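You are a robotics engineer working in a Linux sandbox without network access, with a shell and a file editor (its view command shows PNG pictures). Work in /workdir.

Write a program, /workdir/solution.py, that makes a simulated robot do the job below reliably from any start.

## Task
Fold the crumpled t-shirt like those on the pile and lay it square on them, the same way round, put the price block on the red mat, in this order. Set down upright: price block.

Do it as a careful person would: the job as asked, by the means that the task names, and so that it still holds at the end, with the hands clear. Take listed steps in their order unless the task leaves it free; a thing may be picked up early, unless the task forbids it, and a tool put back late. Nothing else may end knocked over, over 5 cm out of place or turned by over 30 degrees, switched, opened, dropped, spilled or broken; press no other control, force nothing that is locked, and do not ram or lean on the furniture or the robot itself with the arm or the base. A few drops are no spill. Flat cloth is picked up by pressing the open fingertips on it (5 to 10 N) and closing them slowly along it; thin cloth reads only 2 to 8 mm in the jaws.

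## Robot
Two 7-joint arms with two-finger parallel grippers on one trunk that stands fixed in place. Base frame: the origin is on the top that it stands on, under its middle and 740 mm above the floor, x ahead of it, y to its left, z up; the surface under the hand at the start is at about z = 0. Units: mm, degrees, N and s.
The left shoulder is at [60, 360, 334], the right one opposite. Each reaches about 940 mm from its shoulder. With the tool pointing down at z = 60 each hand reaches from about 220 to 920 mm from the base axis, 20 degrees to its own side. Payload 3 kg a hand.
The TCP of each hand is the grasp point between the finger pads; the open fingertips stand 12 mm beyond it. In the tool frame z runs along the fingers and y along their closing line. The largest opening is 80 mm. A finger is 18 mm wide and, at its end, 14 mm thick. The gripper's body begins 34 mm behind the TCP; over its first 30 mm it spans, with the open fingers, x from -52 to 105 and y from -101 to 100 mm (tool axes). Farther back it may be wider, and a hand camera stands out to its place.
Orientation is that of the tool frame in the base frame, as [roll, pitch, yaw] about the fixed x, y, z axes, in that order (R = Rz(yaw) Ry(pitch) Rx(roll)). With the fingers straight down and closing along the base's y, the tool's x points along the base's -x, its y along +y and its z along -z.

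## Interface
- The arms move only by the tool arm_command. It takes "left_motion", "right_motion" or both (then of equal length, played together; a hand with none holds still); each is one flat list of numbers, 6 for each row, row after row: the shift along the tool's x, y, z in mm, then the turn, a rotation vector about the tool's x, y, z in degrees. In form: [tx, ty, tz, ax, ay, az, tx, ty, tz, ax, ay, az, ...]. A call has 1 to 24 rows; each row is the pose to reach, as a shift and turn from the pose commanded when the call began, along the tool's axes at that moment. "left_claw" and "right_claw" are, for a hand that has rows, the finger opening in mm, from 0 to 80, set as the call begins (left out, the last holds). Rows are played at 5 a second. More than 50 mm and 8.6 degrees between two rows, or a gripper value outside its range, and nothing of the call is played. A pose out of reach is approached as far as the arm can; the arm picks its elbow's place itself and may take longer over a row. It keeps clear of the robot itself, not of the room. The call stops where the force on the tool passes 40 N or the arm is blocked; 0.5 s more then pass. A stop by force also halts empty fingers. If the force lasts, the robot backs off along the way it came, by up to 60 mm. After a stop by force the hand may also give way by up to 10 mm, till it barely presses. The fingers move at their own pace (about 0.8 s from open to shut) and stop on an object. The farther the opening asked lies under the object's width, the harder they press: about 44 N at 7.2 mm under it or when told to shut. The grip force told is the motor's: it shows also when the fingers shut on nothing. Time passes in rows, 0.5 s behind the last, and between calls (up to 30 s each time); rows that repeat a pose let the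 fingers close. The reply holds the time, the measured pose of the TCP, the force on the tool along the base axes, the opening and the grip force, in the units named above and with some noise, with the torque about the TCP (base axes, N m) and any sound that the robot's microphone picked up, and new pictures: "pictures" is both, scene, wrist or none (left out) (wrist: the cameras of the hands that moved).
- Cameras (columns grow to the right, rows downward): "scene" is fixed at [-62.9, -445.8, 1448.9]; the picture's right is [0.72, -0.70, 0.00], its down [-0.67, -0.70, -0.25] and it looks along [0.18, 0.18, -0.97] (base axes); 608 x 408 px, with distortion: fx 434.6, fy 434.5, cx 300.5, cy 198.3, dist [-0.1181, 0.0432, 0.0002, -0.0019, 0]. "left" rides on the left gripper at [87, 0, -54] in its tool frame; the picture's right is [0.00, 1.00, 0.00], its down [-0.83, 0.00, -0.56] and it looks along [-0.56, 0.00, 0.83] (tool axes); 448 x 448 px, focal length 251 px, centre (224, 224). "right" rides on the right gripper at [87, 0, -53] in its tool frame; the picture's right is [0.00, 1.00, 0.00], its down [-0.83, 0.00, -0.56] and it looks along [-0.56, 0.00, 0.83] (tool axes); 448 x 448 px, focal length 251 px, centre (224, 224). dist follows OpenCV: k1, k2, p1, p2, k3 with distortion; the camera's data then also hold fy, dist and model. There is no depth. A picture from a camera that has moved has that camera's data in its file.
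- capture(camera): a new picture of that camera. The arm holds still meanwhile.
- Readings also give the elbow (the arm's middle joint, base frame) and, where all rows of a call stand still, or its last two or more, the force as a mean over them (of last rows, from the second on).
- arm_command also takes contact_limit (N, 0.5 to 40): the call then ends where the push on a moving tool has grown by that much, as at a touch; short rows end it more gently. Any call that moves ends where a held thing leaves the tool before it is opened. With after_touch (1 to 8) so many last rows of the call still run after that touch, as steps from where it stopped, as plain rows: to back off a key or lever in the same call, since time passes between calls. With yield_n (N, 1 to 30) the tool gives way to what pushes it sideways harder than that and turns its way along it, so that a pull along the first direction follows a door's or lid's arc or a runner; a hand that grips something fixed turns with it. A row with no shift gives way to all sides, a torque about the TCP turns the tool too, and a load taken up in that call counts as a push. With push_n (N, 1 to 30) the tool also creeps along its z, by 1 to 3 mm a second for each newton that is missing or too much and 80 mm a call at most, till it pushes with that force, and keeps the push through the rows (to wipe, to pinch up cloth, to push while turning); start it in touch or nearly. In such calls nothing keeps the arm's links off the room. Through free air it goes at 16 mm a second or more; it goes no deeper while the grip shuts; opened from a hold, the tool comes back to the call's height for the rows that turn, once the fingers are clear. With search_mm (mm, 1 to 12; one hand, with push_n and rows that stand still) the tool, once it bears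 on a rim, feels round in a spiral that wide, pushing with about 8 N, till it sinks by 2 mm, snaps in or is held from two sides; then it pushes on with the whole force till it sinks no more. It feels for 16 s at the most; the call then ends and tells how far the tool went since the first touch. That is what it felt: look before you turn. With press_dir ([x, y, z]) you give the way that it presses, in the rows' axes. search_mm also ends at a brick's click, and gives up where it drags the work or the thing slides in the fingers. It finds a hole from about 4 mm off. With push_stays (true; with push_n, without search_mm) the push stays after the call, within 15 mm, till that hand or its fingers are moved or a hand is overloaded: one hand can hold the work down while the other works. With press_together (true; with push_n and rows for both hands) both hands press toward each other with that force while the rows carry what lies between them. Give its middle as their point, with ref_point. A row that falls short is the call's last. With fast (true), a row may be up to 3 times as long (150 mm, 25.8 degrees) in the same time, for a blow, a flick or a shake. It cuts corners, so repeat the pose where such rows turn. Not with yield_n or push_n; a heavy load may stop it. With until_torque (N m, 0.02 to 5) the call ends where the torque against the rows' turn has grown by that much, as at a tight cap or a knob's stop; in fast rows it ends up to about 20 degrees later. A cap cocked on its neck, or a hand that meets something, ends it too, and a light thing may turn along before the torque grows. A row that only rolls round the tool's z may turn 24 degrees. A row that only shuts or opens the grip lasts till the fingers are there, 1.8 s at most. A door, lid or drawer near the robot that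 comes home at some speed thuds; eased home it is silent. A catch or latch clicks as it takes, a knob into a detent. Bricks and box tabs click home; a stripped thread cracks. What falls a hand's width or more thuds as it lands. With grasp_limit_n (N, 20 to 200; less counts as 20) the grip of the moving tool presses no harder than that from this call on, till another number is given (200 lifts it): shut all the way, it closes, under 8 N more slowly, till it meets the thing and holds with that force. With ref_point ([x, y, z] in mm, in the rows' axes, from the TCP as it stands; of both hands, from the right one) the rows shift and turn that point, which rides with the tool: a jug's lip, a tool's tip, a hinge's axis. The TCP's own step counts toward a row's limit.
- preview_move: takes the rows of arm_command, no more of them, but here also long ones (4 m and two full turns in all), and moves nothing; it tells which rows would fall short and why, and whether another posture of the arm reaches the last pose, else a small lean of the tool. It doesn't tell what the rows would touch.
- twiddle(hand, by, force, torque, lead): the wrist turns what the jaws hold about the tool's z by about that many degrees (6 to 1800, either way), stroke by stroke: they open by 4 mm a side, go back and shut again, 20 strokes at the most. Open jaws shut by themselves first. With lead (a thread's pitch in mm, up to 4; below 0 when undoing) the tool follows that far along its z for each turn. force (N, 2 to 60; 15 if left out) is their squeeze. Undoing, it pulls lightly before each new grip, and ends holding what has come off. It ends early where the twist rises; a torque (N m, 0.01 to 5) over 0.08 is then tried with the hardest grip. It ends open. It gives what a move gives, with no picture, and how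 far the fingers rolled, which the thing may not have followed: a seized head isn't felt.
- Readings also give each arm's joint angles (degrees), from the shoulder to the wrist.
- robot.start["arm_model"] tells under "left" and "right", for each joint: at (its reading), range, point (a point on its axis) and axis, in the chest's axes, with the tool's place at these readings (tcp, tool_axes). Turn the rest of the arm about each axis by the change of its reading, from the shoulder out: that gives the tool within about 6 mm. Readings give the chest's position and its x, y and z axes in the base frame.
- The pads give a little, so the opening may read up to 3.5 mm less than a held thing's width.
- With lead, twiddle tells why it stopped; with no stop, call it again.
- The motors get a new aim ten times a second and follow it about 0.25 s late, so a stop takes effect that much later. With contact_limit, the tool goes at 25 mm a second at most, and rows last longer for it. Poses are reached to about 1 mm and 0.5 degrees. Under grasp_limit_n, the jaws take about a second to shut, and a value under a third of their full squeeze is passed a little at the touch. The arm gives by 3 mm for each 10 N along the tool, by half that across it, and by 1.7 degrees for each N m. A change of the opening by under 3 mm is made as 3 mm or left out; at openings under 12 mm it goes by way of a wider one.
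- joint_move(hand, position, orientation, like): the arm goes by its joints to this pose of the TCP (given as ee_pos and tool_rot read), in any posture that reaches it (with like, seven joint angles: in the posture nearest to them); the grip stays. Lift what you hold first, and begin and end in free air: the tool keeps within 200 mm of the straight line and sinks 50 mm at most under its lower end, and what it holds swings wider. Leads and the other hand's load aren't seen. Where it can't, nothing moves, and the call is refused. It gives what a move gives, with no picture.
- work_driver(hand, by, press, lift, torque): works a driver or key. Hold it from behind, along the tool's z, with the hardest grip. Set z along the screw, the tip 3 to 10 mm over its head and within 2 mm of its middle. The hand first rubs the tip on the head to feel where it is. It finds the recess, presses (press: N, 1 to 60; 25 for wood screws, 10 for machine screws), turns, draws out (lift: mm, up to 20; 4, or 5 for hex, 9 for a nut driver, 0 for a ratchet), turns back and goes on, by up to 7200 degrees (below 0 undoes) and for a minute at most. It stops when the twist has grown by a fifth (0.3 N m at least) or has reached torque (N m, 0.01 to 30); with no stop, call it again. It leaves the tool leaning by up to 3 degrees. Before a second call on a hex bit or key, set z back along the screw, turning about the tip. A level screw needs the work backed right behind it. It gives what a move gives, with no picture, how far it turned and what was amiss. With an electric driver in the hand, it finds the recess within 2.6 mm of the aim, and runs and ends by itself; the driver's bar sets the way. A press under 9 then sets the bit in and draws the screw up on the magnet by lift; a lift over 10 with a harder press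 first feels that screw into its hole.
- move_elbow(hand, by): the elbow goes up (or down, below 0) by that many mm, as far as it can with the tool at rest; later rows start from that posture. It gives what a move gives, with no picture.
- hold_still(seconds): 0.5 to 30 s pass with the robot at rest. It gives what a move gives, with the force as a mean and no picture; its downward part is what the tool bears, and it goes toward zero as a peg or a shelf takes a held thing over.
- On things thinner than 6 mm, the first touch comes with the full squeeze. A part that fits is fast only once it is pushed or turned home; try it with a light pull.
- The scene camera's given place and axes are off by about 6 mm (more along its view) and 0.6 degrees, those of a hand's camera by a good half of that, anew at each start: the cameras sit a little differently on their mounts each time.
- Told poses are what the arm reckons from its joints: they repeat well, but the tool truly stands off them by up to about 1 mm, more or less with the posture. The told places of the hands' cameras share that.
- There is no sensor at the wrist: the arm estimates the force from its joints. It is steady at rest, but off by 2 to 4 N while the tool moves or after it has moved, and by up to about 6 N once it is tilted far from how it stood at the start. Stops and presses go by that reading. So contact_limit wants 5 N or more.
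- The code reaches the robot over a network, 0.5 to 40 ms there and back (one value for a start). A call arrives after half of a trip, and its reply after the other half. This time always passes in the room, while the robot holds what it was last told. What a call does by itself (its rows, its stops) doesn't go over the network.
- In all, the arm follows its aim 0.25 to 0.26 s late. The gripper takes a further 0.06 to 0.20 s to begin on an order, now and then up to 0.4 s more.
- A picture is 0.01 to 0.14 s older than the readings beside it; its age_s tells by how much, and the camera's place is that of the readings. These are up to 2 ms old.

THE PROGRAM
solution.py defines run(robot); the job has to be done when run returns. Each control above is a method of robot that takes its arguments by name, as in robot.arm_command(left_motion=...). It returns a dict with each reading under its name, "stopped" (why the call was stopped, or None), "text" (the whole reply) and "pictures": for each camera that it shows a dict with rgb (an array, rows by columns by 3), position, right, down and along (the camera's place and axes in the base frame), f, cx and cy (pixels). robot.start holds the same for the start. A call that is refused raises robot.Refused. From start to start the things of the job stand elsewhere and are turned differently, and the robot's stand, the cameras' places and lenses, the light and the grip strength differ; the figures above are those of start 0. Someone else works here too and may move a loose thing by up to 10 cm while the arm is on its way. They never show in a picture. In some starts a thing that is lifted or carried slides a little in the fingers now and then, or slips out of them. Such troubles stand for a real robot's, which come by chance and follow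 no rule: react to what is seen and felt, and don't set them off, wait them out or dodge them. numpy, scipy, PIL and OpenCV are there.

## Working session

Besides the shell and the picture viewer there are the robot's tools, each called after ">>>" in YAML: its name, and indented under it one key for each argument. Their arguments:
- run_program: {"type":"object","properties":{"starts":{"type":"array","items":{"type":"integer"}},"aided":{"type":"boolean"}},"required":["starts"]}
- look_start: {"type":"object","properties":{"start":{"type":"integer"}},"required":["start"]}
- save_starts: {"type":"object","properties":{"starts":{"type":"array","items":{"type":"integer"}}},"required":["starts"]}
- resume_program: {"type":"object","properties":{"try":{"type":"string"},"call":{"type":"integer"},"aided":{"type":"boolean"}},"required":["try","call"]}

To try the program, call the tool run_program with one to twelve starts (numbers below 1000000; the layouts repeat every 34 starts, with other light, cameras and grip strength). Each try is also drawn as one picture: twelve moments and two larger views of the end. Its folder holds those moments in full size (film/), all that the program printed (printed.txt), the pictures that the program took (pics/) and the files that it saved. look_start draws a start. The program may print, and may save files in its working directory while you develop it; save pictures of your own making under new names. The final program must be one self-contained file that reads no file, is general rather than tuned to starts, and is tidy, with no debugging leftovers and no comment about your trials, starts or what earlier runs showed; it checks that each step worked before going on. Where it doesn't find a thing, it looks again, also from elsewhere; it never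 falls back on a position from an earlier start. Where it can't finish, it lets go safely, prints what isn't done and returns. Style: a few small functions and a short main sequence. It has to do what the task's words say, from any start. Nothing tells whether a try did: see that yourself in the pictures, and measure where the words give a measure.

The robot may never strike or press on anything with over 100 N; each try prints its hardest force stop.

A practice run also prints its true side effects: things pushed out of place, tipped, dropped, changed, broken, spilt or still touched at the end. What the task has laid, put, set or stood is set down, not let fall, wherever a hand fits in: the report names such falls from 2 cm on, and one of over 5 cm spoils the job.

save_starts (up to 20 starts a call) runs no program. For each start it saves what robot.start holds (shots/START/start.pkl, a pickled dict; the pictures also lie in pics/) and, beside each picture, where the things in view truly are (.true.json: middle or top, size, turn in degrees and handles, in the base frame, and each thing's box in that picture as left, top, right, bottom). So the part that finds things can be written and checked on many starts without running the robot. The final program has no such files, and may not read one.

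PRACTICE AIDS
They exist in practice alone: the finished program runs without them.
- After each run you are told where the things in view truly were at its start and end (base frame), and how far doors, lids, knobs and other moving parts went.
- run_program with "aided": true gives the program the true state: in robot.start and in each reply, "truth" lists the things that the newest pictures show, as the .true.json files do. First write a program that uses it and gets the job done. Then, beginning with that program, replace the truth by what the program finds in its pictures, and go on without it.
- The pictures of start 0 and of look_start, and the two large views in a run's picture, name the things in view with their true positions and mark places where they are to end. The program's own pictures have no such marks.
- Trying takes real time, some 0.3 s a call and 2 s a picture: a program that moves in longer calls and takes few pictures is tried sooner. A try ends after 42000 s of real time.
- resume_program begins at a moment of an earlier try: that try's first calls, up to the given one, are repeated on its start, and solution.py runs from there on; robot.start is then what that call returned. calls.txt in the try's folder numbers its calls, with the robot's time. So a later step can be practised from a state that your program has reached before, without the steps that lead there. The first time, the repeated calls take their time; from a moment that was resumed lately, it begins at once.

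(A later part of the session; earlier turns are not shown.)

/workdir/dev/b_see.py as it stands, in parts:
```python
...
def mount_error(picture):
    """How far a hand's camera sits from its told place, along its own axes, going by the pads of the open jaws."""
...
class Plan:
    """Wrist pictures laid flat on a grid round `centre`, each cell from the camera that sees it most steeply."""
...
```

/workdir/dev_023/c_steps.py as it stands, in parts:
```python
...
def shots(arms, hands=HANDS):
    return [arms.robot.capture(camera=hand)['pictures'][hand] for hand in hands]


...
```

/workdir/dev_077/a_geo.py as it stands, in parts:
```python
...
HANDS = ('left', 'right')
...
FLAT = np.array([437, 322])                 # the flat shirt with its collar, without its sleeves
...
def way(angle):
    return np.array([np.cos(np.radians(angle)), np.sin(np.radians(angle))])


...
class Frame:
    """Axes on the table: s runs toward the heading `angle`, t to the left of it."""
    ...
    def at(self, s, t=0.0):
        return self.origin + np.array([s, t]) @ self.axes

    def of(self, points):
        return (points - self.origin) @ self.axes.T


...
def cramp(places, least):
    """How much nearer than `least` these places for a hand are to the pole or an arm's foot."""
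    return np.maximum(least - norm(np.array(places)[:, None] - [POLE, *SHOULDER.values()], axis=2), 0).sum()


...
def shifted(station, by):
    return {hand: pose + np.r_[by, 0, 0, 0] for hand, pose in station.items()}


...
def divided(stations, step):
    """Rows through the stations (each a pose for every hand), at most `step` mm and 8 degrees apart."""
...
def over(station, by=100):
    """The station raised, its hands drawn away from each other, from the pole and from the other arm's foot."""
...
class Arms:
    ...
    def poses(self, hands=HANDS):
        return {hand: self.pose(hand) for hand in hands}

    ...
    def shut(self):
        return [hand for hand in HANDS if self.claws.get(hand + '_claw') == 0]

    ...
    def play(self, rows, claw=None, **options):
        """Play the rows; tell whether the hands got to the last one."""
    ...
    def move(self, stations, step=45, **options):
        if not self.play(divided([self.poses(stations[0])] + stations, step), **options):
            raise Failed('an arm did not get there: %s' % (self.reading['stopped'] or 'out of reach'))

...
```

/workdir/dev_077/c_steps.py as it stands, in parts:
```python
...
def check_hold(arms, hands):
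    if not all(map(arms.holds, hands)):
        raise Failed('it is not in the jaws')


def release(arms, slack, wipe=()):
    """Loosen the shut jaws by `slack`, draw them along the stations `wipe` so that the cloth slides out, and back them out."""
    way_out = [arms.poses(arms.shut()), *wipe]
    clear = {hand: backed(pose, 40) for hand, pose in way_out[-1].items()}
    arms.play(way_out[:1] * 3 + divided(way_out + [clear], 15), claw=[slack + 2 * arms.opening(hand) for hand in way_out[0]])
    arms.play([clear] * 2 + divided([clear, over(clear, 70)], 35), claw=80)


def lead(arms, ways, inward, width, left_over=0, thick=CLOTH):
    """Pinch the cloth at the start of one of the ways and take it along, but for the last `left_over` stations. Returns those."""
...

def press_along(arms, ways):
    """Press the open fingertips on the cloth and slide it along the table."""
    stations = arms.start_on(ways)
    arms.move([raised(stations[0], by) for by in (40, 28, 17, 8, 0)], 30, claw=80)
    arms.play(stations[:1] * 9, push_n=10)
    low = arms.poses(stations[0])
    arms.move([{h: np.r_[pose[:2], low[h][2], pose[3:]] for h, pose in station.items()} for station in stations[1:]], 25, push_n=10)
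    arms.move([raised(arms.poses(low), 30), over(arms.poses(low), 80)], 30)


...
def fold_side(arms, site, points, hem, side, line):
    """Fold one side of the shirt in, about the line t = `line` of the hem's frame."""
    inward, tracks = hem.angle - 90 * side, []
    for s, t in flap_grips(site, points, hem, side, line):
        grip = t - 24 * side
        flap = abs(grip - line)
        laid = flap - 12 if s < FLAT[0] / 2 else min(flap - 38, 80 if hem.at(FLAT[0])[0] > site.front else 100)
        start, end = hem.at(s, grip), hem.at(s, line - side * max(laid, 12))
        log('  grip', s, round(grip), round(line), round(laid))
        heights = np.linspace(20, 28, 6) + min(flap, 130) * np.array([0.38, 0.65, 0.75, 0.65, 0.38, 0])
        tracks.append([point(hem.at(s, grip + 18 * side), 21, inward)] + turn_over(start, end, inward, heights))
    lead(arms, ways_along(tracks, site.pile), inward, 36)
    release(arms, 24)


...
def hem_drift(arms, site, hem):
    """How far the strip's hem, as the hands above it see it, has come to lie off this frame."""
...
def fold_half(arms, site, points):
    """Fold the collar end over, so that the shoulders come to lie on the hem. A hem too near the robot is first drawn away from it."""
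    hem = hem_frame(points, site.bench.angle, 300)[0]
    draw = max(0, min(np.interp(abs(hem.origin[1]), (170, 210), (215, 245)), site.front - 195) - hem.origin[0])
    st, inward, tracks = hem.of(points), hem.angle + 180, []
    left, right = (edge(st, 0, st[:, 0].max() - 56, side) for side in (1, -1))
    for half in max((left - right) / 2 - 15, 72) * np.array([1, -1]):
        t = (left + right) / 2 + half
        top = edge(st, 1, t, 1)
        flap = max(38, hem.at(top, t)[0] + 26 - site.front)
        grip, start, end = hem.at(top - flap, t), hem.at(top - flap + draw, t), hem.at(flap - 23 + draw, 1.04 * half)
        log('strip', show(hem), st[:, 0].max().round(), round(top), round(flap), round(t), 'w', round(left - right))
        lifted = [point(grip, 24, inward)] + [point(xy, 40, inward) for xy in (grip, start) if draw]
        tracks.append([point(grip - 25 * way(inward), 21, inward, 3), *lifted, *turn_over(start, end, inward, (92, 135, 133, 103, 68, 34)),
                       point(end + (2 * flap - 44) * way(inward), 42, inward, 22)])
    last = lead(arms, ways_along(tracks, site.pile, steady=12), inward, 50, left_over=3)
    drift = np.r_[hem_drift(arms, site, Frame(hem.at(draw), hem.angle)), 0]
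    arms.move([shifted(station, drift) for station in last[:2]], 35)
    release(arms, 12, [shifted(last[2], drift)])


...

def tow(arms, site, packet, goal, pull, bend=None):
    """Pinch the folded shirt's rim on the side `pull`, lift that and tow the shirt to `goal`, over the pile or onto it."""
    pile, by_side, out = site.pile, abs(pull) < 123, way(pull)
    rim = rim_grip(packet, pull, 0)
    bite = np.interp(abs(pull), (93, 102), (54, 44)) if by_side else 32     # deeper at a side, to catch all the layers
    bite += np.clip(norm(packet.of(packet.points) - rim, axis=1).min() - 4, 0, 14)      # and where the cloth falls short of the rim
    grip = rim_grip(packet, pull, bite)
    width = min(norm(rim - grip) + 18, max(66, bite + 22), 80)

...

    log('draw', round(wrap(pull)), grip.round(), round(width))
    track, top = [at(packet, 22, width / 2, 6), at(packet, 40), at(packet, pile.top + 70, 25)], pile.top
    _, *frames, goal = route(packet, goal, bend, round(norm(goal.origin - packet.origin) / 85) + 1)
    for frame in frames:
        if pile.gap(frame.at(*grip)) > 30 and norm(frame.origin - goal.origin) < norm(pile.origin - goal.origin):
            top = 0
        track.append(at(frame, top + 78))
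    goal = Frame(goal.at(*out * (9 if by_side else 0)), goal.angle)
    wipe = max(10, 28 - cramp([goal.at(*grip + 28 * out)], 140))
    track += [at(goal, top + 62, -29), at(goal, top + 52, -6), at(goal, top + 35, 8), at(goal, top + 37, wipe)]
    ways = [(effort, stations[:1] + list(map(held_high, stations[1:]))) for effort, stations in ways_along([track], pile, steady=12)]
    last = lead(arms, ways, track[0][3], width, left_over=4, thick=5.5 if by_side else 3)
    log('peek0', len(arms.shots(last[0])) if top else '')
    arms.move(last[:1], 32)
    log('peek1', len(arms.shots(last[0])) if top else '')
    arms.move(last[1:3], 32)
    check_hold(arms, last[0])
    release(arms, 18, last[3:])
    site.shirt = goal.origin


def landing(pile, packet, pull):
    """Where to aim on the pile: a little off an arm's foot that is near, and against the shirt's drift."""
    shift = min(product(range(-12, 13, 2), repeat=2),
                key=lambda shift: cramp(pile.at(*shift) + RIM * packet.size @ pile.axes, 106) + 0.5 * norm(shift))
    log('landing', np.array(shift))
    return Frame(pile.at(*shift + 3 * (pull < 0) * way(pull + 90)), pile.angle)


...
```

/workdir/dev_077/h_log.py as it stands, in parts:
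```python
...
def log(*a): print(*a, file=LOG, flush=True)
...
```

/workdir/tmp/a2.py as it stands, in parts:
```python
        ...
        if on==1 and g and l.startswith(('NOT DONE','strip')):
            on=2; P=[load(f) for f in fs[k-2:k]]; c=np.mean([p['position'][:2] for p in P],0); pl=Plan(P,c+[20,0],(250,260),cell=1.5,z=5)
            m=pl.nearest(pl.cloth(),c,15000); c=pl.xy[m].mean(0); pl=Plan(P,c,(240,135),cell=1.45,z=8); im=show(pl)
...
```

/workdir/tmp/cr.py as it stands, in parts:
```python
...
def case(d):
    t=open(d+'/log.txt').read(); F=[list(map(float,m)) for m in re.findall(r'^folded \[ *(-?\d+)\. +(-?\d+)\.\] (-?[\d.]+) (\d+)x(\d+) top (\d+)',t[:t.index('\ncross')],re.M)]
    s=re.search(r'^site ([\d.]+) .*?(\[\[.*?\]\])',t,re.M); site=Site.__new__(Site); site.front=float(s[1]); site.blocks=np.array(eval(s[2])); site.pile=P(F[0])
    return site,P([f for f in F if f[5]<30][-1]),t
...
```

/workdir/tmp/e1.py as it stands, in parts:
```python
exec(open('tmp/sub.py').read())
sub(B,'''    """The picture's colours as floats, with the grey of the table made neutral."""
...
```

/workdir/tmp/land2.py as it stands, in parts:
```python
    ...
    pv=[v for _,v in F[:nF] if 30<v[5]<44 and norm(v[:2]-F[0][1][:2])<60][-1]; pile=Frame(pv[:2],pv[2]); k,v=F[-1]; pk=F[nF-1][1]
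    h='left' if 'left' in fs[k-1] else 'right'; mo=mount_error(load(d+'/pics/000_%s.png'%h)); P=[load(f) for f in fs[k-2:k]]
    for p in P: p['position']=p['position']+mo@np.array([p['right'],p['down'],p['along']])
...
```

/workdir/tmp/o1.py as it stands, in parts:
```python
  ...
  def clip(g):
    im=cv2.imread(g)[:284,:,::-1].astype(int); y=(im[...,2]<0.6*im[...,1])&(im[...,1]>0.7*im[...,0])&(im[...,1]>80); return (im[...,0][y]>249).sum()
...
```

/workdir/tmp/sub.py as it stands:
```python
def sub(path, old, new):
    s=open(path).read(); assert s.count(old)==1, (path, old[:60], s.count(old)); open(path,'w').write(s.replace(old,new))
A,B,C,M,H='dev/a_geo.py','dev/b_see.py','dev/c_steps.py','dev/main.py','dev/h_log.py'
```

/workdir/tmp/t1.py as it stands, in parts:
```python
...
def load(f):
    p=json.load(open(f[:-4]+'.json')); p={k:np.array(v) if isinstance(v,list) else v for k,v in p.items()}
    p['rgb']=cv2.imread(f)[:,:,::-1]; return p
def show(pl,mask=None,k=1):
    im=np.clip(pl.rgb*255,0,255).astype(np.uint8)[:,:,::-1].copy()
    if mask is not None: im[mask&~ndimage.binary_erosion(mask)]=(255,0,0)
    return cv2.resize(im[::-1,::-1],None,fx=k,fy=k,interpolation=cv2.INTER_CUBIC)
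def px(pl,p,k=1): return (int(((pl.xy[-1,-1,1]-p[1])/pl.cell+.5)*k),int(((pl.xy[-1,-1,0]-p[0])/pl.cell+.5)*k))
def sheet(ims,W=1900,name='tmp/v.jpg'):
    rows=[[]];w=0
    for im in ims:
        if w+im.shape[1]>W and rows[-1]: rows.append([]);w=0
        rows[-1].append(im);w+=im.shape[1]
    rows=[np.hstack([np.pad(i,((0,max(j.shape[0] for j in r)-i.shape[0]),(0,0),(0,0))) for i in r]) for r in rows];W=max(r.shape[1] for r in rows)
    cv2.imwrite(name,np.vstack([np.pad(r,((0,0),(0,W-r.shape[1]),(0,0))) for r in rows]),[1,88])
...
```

```bash
cd /workdir; cat > tmp/e2.py <<'E'
exec(open('tmp/sub.py').read())
sub(C,"80 if hem.at(FLAT[0])[0] > site.front else 100","84 if hem.at(FLAT[0])[0] > site.front + 25 else 100")
sub(C,"(170, 210), (215, 245)","(160, 200), (216, 245)")
sub(C,"arms.play([clear] * 2 + divided([clear, over(clear, 70)], 35), claw=80)","arms.play(divided([arms.poses(clear), clear, clear, over(clear, 70)], 35), claw=80)")
E
python3 tmp/e2.py; cat tmp/pk2.py; for s in 444 447 449 451 452 454 463 465 473 475; do echo $s; grep -E '^(truepile|peek|draw|landing|square)' runs/077_start$s/log.txt | tr '\n' ';'; echo; done
```

```text
exec(open('tmp/t1.py').read().split("if __name__")[0])
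import re
ims=[]
for d in [d for r in sys.argv[1:] for d in sorted(glob.glob(f'runs/{r}*'))]:
    fs=sorted(f for f in glob.glob(d+'/pics/*.png') if '/000_' not in f); L=open(d+'/log.txt').read().split('\n'); k=len(fs)-sum(bool(re.match(r'\d+ shot',l)) for l in L)
    for l in L:
        if re.match(r'\d+ shot',l): k+=1
        elif re.match('peek. 1',l): im=cv2.resize(cv2.imread(fs[k-1])[:320],None,fx=.53,fy=.53); cv2.putText(im,d[-3:]+l[:5],(4,14),0,.45,(255,255,255),1); ims.append(im)
for f in sorted(glob.glob('runs/077_start474/pics/*.png'))[-4:]: ims.append(cv2.resize(cv2.imread(f),None,fx=.7,fy=.7))
sheet(ims,1900)
444
truepile (61.0, 572.0, 167.0);draw -152 [-81. -57.] 54;truepile (55.0, 578.0, -166.0);peek0 ;peek1 ;landing [0 0];draw 132 [-51.  63.] 61;peek0 1;peek1 1;
447
truepile (158.0, 601.0, -157.0);landing [0 0];draw -87 [  0. -43.] 72;peek0 1;truepile (152.0, 611.0, -154.0);peek1 1;square [-107.  -96.] [95. 90.];
449
truepile (145.0, 568.0, 162.0);draw -152 [-81. -56.] 54;truepile (120.0, 604.0, -150.0);peek0 ;peek1 ;landing [0 0];draw 152 [-81.  46.] 54;truepile (127.0, 597.0, -152.0);peek0 1;peek1 1;square [-101. -103.] [110.  90.];
451
truepile (229.0, 92.0, 158.0);truepile (234.0, 100.0, 156.0);landing [0 0];draw -87 [  0. -37.] 77;peek0 1;truepile (236.0, 105.0, 157.0);peek1 1;square [-96. -97.] [108.  86.];
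452
truepile (250.0, 130.0, 169.0);landing [0 0];draw -98 [ -7. -45.] 67;peek0 1;truepile (252.0, 149.0, 174.0);peek1 1;square [-100.  -95.] [99. 86.];
454
truepile (273.0, 151.0, 173.0);landing [0 0];draw -103 [-13. -59.] 63;peek0 1;peek1 1;square [ -98. -108.] [ 95. 142.];
463
truepile (185.0, 596.0, -174.0);draw -152 [-79. -55.] 54;peek0 ;peek1 ;landing [0 0];draw 127 [-49.  69.] 64;peek0 1;truepile (192.0, 583.0, -178.0);peek1 1;truepile (198.0, 573.0, 179.0);square [-106. -107.] [ 99. 107.];
465
truepile (219.0, 135.0, 160.0);landing [0 0];draw -83 [  4. -49.] 72;peek0 1;truepile (221.0, 146.0, 162.0);peek1 1;square [-104. -103.] [106.  97.];
473
truepile (68.0, 590.0, -167.0);draw -152 [-75. -54.] 54;peek0 ;peek1 ;landing [0 0];draw 117 [-26.  50.] 66;peek0 1;truepile (82.0, 569.0, -169.0);peek1 1;square [-101.  -87.] [103. 106.];
475
truepile (204.0, 548.0, -159.0);landing [-4  0];draw -92 [ -3. -44.] 72;peek0 1;truepile (201.0, 556.0, -156.0);peek1 1;square [-104. -105.] [93. 87.];
```

```bash
cd /workdir; cat > tmp/pk3.py <<'E'
exec(open('tmp/t1.py').read().split("if __name__")[0])
import re
ims=[]
for d in [d for r in sys.argv[1:] for d in sorted(glob.glob(f'runs/{r}*'))]:
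    fs=sorted(f for f in glob.glob(d+'/pics/*.png') if '/000_' not in f); L=open(d+'/log.txt').read().split('\n'); k=len(fs)-sum(bool(re.match(r'\d+ shot',l)) for l in L)
    mo={h:mount_error(load(d+'/pics/000_%s.png'%h)) for h in HANDS}; true=None
    for l in L:
        if re.match(r'\d+ shot',l): k+=1
        m=re.match(r'folded \[ *(-?\d+)\. +(-?\d+)\.\] (-?[\d.]+) (\d+)x(\d+) top (\d+)',l)
        if l.startswith('truepile'): true=np.array(eval(l[9:]))
        if m:
            v=list(map(float,m.groups()))
            if norm(np.subtract(v[:2],true[:2]))<15 and v[5]<45: pile=Frame(v[:2],v[2]); pile.size=np.array(v[3:5]); t0=true; pile.top=v[5]
        if l.startswith('draw'): pull=float(l.split()[1])
        if re.match('peek. 1',l):
            p=load(fs[k-1]); h='left' if 'left' in fs[k-1] else 'right'; p['position']=p['position']+mo[h]@np.array([p['right'],p['down'],p['along']])
            out=way(pile.angle+pull); res=[]
            for z in (10,25):
                pl=Plan([p],pile.origin,200,z=z); bare=ndimage.binary_opening(pl.seen&(pl.saturation<0.2)&(pl.value>0.15)); xy=pl.xy[bare]
                gap=lambda q:(abs(pile.of(q))-pile.size/2).max(axis=-1)
                res.append([next((s for s in range(-20,70,2) if (gap(xy-s*out)<-3).sum()>n),None) for n in (10,40)])
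            print(d[5:],l[:5],pull,'true',round((true[:2]-t0[:2])@out),'turn',true[2]-t0[2],res,'cam',pile.of(p['position'][:2]).round(),round(p['position'][2]))
            im=show(pl,bare,1.5)
            for f,c in ((pile,(0,0,255)),(Frame(pile.origin+true[:2]-t0[:2],pile.angle+true[2]-t0[2]),(0,255,0))):
                cv2.polylines(im,[np.array([px(pl,f.at(*(pile.size/2*q)),1.5) for q in ((1,1),(1,-1),(-1,-1),(-1,1))])],True,c)
            cv2.putText(im,d[-3:]+l[:5],(4,14),0,.45,(255,255,255),1); ims.append(im)
sheet(ims,1900)
E
python3 tmp/pk3.py 077
```

```text
077_start444 peek0 132.0 true 0 turn 0.0 [[-20, -20], [-20, -20]] cam [-75. -60.] 161
077_start444 peek1 132.0 true 0 turn 0.0 [[-20, -20], [-20, -20]] cam [-95. -11.] 158
077_start447 peek0 -87.0 true 0 turn 0.0 [[-2, 10], [-20, -20]] cam [37. 34.] 211
077_start447 peek1 -87.0 true 12 turn 3.0 [[12, 20], [-20, -20]] cam [ 43. -21.] 197
077_start449 peek0 152.0 true -33 turn -314.0 [[-20, -20], [-20, -20]] cam [17. 45.] 199
077_start449 peek1 152.0 true -33 turn -314.0 [[-20, -20], [-20, -20]] cam [-36.  73.] 184
077_start451 peek0 -87.0 true 0 turn 0.0 [[None, None], [-20, None]] cam [67. 68.] 174
077_start451 peek1 -87.0 true 5 turn 1.0 [[-6, 4], [-20, -10]] cam [ 72. -10.] 157
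077_start452 peek0 -98.0 true 0 turn 0.0 [[-20, -20], [-20, -20]] cam [-81.  66.] 158
077_start452 peek1 -98.0 true 19 turn 5.0 [[-20, -20], [-20, -20]] cam [-90. -11.] 147
077_start454 peek0 -103.0 true 0 turn 0.0 [[-20, -20], [-20, -20]] cam [-85.  39.] 165
077_start454 peek1 -103.0 true 0 turn 0.0 [[-20, -20], [-20, -20]] cam [-96. -18.] 152
077_start463 peek0 127.0 true 0 turn 0.0 [[-20, -20], [-20, -20]] cam [54. 31.] 193
077_start463 peek1 127.0 true 14 turn -4.0 [[-20, -20], [-20, -20]] cam [17. 80.] 179
077_start465 peek0 -83.0 true 0 turn 0.0 [[-20, -20], [-20, -20]] cam [80. 42.] 175
077_start465 peek1 -83.0 true 11 turn 2.0 [[-20, -20], [-20, -20]] cam [ 86. -15.] 161
077_start473 peek0 117.0 true 0 turn 0.0 [[-20, 18], [-20, -20]] cam [52. -6.] 206
077_start473 peek1 117.0 true 25 turn -2.0 [[40, 42], [16, 32]] cam [26. 42.] 192
077_start475 peek0 -92.0 true 0 turn 0.0 [[-20, -4], [-20, -20]] cam [50. 29.] 199
077_start475 peek1 -92.0 true 9 turn 3.0 [[-20, 14], [-20, -20]] cam [ 47. -24.] 184
```

View /workdir/tmp/v.jpg

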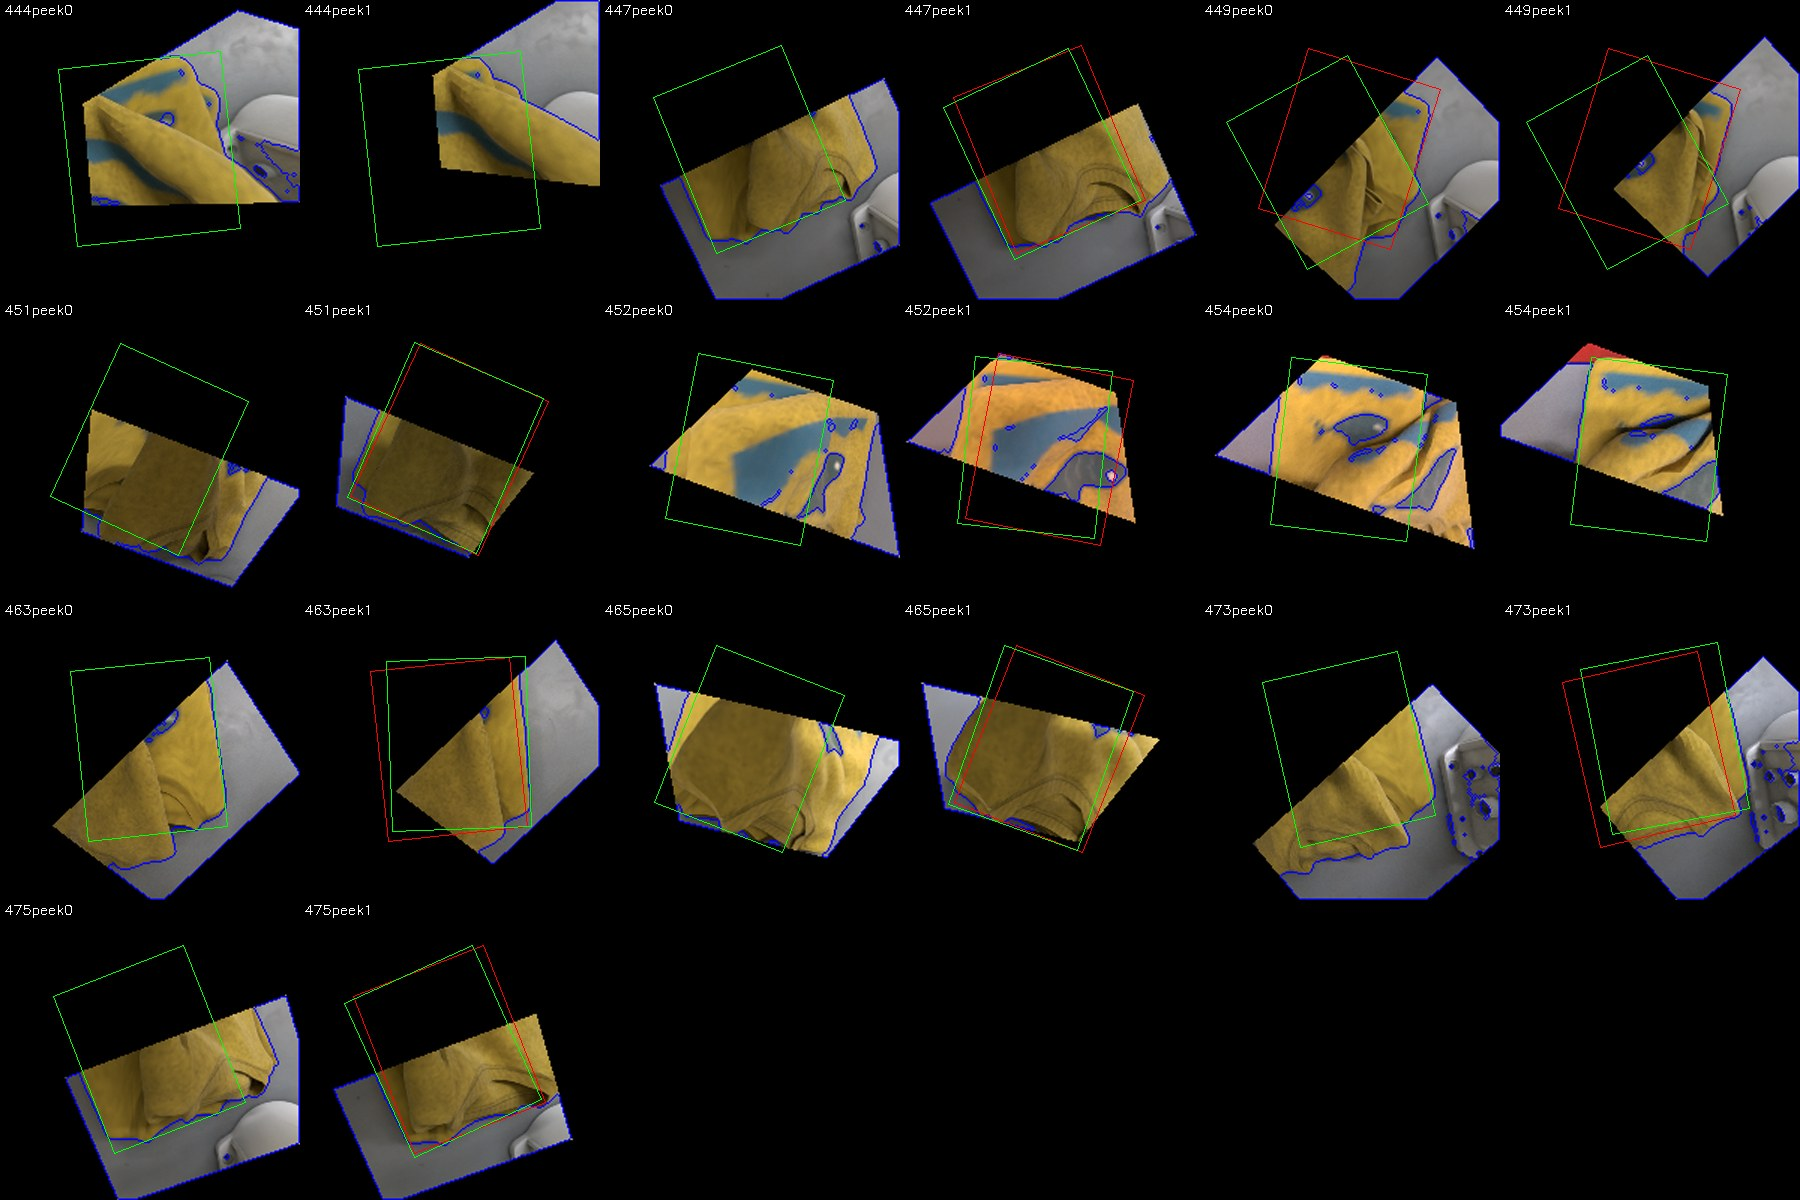

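```bash
cd /workdir; python3 - <<'E'
s=open('tmp/pk3.py').read()
a=s.index("            for z in (10,25):"); b=s.index("            print(d[5:]")
s=s[:a]+'''            side=np.sign(pull)
            for z in (20,30):
                pl=Plan([p],pile.origin,200,z=z); bare=ndimage.binary_opening(pl.seen&(pl.saturation<0.3)); S,T=(pile.of(pl.xy[bare])*[1,side]-[0,pile.size[1]/2]).T
                T=T[(abs(S)<pile.size[0]/2-35)&(T>-10)]; res.append((len(T),round(np.sort(T)[8]) if len(T)>8 else None))
            out=way(pile.angle+90*side)
'''+s[b:]
open('tmp/pk3.py','w').write(s)
E
python3 tmp/pk3.py 077 | grep peek1
```

```text
077_start444 peek1 132.0 true 0 turn 0.0 [(1621, -8), (1705, -9)] cam [-95. -11.] 158
077_start447 peek1 -87.0 true 12 turn 3.0 [(1300, 13), (1187, 8)] cam [ 43. -21.] 197
077_start449 peek1 152.0 true -22 turn -314.0 [(3763, -1), (3609, -2)] cam [-36.  73.] 184
077_start451 peek1 -87.0 true 5 turn 1.0 [(868, 13), (748, 6)] cam [ 72. -10.] 157
077_start452 peek1 -98.0 true 19 turn 5.0 [(898, 13), (762, 6)] cam [-90. -11.] 147
077_start454 peek1 -103.0 true 0 turn 0.0 [(2209, 5), (1925, -1)] cam [-96. -18.] 152
077_start463 peek1 127.0 true 14 turn -4.0 [(3698, 8), (3557, 7)] cam [17. 80.] 179
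077_start465 peek1 -83.0 true 11 turn 2.0 [(1296, 22), (1114, 16)] cam [ 86. -15.] 161
077_start473 peek1 117.0 true 24 turn -2.0 [(3057, 27), (3028, 23)] cam [26. 42.] 192
077_start475 peek1 -92.0 true 9 turn 3.0 [(1352, 8), (1218, 4)] cam [ 47. -24.] 184
```

```bash
cd /workdir; cat tmp/cr.py; python3 tmp/cr.py 2>&1 | tail -12
```

```text
exec(open('tmp/end.py').read().split("ims=[]")[0]); import re,os
show=lambda *a:0
class P(Folded):
    def __init__(s,v): Frame.__init__(s,v[:2],v[2]); s.length,s.width=s.size=np.array(v[3:5]); s.top=v[5]; s.rim=s.origin+RIM*s.size@s.axes
def case(d):
    t=open(d+'/log.txt').read(); F=[list(map(float,m)) for m in re.findall(r'^folded \[ *(-?\d+)\. +(-?\d+)\.\] (-?[\d.]+) (\d+)x(\d+) top (\d+)',t[:t.index('\ncross')],re.M)]
    s=re.search(r'^site ([\d.]+) .*?(\[\[.*?\]\])',t,re.M); site=Site.__new__(Site); site.front=float(s[1]); site.blocks=np.array(eval(s[2])); site.pile=P(F[0])
    return site,P([f for f in F if f[5]<30][-1]),t
def draw(site,pk,frames,txt):
    im=np.full((330,420,3),255,np.uint8); q=lambda p:(int((1080-p[1])*.4),int((520-p[0])*.4))
    poly=lambda f,size,c: cv2.polylines(im,[np.array([q(f.at(a*size[0]/2,b*size[1]/2)) for a,b in((1,1),(1,-1),(-1,-1),(-1,1))])],True,c,1,16)
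    for f in frames: poly(f,pk.size,(200,150,0))
    poly(site.pile,site.pile.size,(0,0,255)); cv2.line(im,q((site.front,0)),q((site.front,1100)),(0,0,0))
    for c,r in FEET+[(b,34) for b in site.blocks]: cv2.circle(im,q(c),int(r*.4),(0,0,0),1,16)
    cv2.putText(im,txt,(4,14),0,.42,(0,0,0),1); return im
CASES='072_start376 072_start405 073_start415 072_start391 073_start429 073_start432 073_start435 073_start436'.split()
if __name__=='__main__':
  ims=[]
  for d in CASES:
    site,pk,t=case('runs/'+d); a,b,bend,pull=crossing(site,pk); fr=route(a,b,bend,14)
    ims.append(draw(site,pk,fr[::2]+[b],'L%d lever %.0f clash %.0f pull %d a %.0f %.0f'%(int(d[9:])%34,min(norm(site.pile.origin-f.origin) for f in route(a,b,bend,99)),site.clash(fr,pk.size),pull,a.angle,b.angle)))
  sheet(ims,1700)
```

View /workdir/tmp/v.jpg

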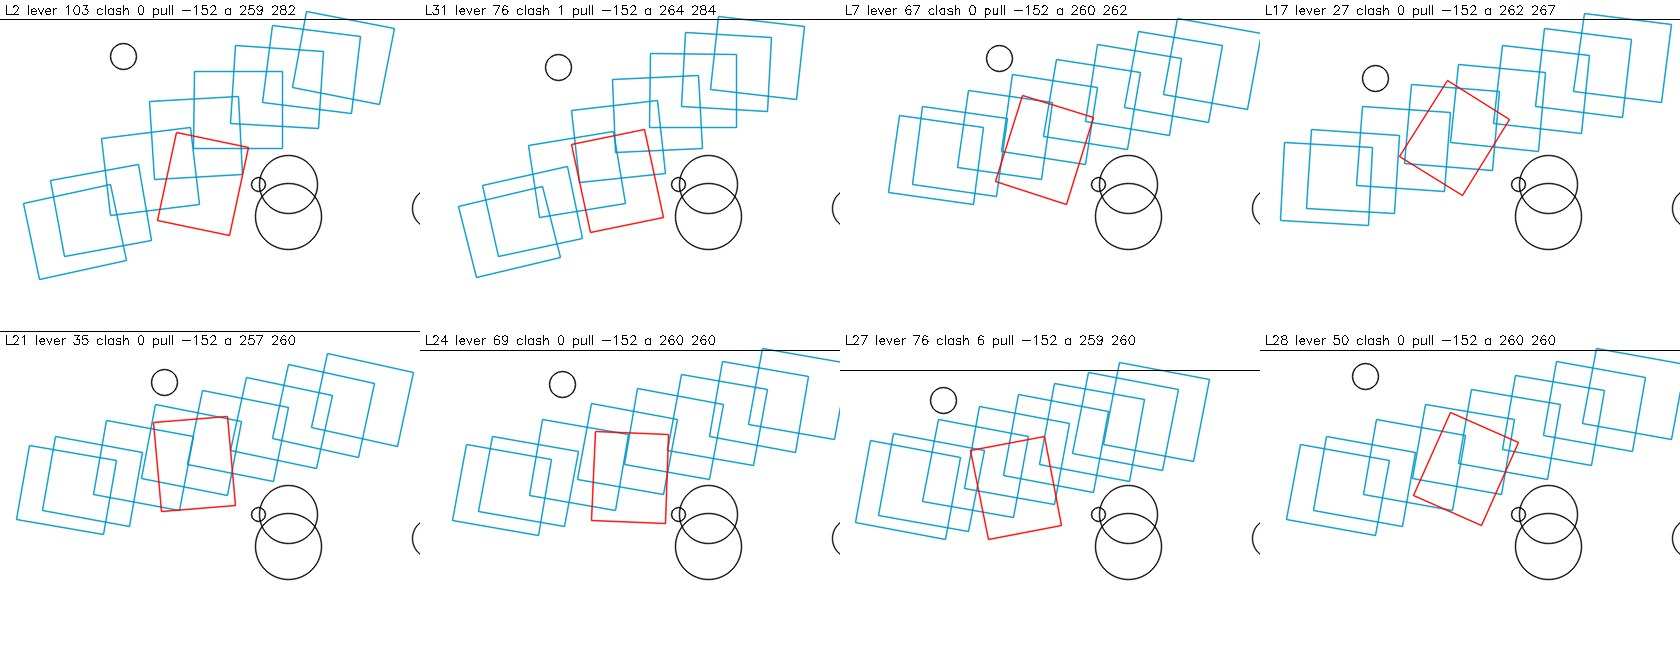

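```bash
cd /workdir; cat > tmp/e3.py <<'E'
exec(open('tmp/sub.py').read())
sub(C,'''def press_along(arms, ways):''','''def lay_down(arms, stations, drift, slack):
    """Take the cloth along the stations, all shifted by `drift`, and let it slide out of the jaws on the way to the last one."""
    *carry, wipe = (shifted(station, np.r_[drift, 0]) for station in stations)
    arms.play(divided([arms.poses(wipe), *carry], 33))
    check_hold(arms, wipe)
    release(arms, slack, [wipe])


def press_along(arms, ways):''')
sub(C,'''    drift = np.r_[hem_drift(arms, site, Frame(hem.at(draw), hem.angle)), 0]
    arms.move([shifted(station, drift) for station in last[:2]], 35)
    release(arms, 12, [shifted(last[2], drift)])
''','''    lay_down(arms, last, hem_drift(arms, site, Frame(hem.at(draw), hem.angle)), 12)
''')
sub(C,'''def tow(arms, site, packet, goal, pull, bend=None):''','''def pushed(arms, pile, side):
    """The pile's frame as the towing hand sees it; the shirt that climbs it may have pushed it toward this side."""
    plan = Plan(arms.shots(arms.shut()), pile.origin, 200, z=0.65 * pile.top)
    s, t = pile.of(plan.xy[ndimage.binary_opening(plan.seen & (plan.saturation < 0.3))]).T
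    bare = side * t[abs(s) < pile.length / 2 - 35] - pile.width / 2
    bare = np.sort(bare[bare > -10])
    log('pushed', len(bare), bare[8:9].round())
    return Frame(pile.at(0, side * np.clip(bare[8], 0, 32) if len(bare) > 50 else 0), pile.angle)


def tow(arms, site, packet, goal, pull, bend=None):''')
sub(C,'''    goal = Frame(goal.at(*out * (9 if by_side else 0)), goal.angle)
    wipe = max(10, 28 - cramp([goal.at(*grip + 28 * out)], 140))
    track += [at(goal, top + 62, -29), at(goal, top + 52, -6), at(goal, top + 35, 8), at(goal, top + 37, wipe)]
''','''    aim = Frame(goal.at(*out * (7 if by_side else 0)), goal.angle)
    wipe = max(10, 28 - cramp([aim.at(*grip + 28 * out)], 140))
    track += [at(aim, top + 62, -29), at(aim, top + 52, -6), at(aim, top + 35, 8), at(aim, top + 37, wipe)]
''')
sub(C,'''    last = lead(arms, ways, track[0][3], width, left_over=4, thick=5.5 if by_side else 3)
    log('peek0', len(arms.shots(last[0])) if top else '')
    arms.move(last[:1], 32)
    log('peek1', len(arms.shots(last[0])) if top else '')
    arms.move(last[1:3], 32)
    check_hold(arms, last[0])
    release(arms, 18, last[3:])
    site.shirt = goal.origin
''','''    last = lead(arms, ways, track[0][3], width, left_over=3, thick=5.5 if by_side else 3)
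    site.shirt = landing(pushed(arms, pile, np.sign(pull)), packet, pull).origin if top and abs(pull) < 145 else goal.origin
    lay_down(arms, last, site.shirt - goal.origin, 18)
''')
E
python3 tmp/e3.py; grep -n "def lies_square" -A14 dev/c_steps.py; cat dev/r14.py; cat tmp/p.py; cat dev/mk.sh
```

```text
629:def lies_square(arms, site):
630-    """Whether the shirt, which is what stands higher than the pile did, lies square on it."""
631-    pile = site.pile
632-    whole = measure_folded(arms, pile.origin)
633-    if whole.top < pile.top + 10:
634-        raise Failed('the shirt is not on the pile')
635-    shirt = whole.plan.nearest(whole.plan.cloth() & (whole.plan.heights(110) > whole.top - 17), pile.origin, 15000)
636-    low, high = np.percentile(pile.of(whole.plan.xy[shirt]), [1, 99], axis=0)
637-    log('square', low.round(), high.round())
638-    beyond = np.maximum(-low, high) - pile.size / 2
639-    return bool(abs(low + high).max() / 2 < 22 and beyond.max() < 25 and (whole.size - pile.size).max() < 35)
640-
641-
642-# ---------------------------------------------------------------- the block
643-


def run(robot):
    robot = Spy(robot); arms = Arms(robot)
    MOUNTS.update({'left': [-2.9, 0.4, 7.5], 'right': [-2.3, 1.0, 1.5]}); arms.mounts = {h: np.array(m) for h, m in MOUNTS.items()}
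    site = Site.__new__(Site); site.front, site.blocks, site.shirt = 469, [np.array([380., 769.])], np.array([330., 220.])
    pile = site.pile = Folded.__new__(Folded); Frame.__init__(pile, (61, 572), 167.5)
    pile.length, pile.width = pile.size = np.array([225., 184.]); pile.top = 34; pile.rim = pile.origin + RIM * pile.size @ pile.axes
    packet = measure_packet(arms, site)
    bend, end = np.array(BEND, float), np.array(END, float)
    tow(arms, site, packet, Frame(end, heading(end - bend) + 152), -152, bend)
    p = measure_folded(arms, pile.origin); k = measure_packet(arms, site)
    print('pile', show(p), 'packet', show(k), [(t['centre'], t['yaw']) for n, t in robot.truth.items() if 'folded' in n])

BEND, END = (240, 481), (0, 870)
#!/bin/sh
# mk.sh runfile : builds solution.py for practice
cd /workdir; cat dev/a_geo.py dev/b_see.py dev/c_steps.py dev/h_log.py "$@" > solution.py; python3 -m py_compile solution.py
```

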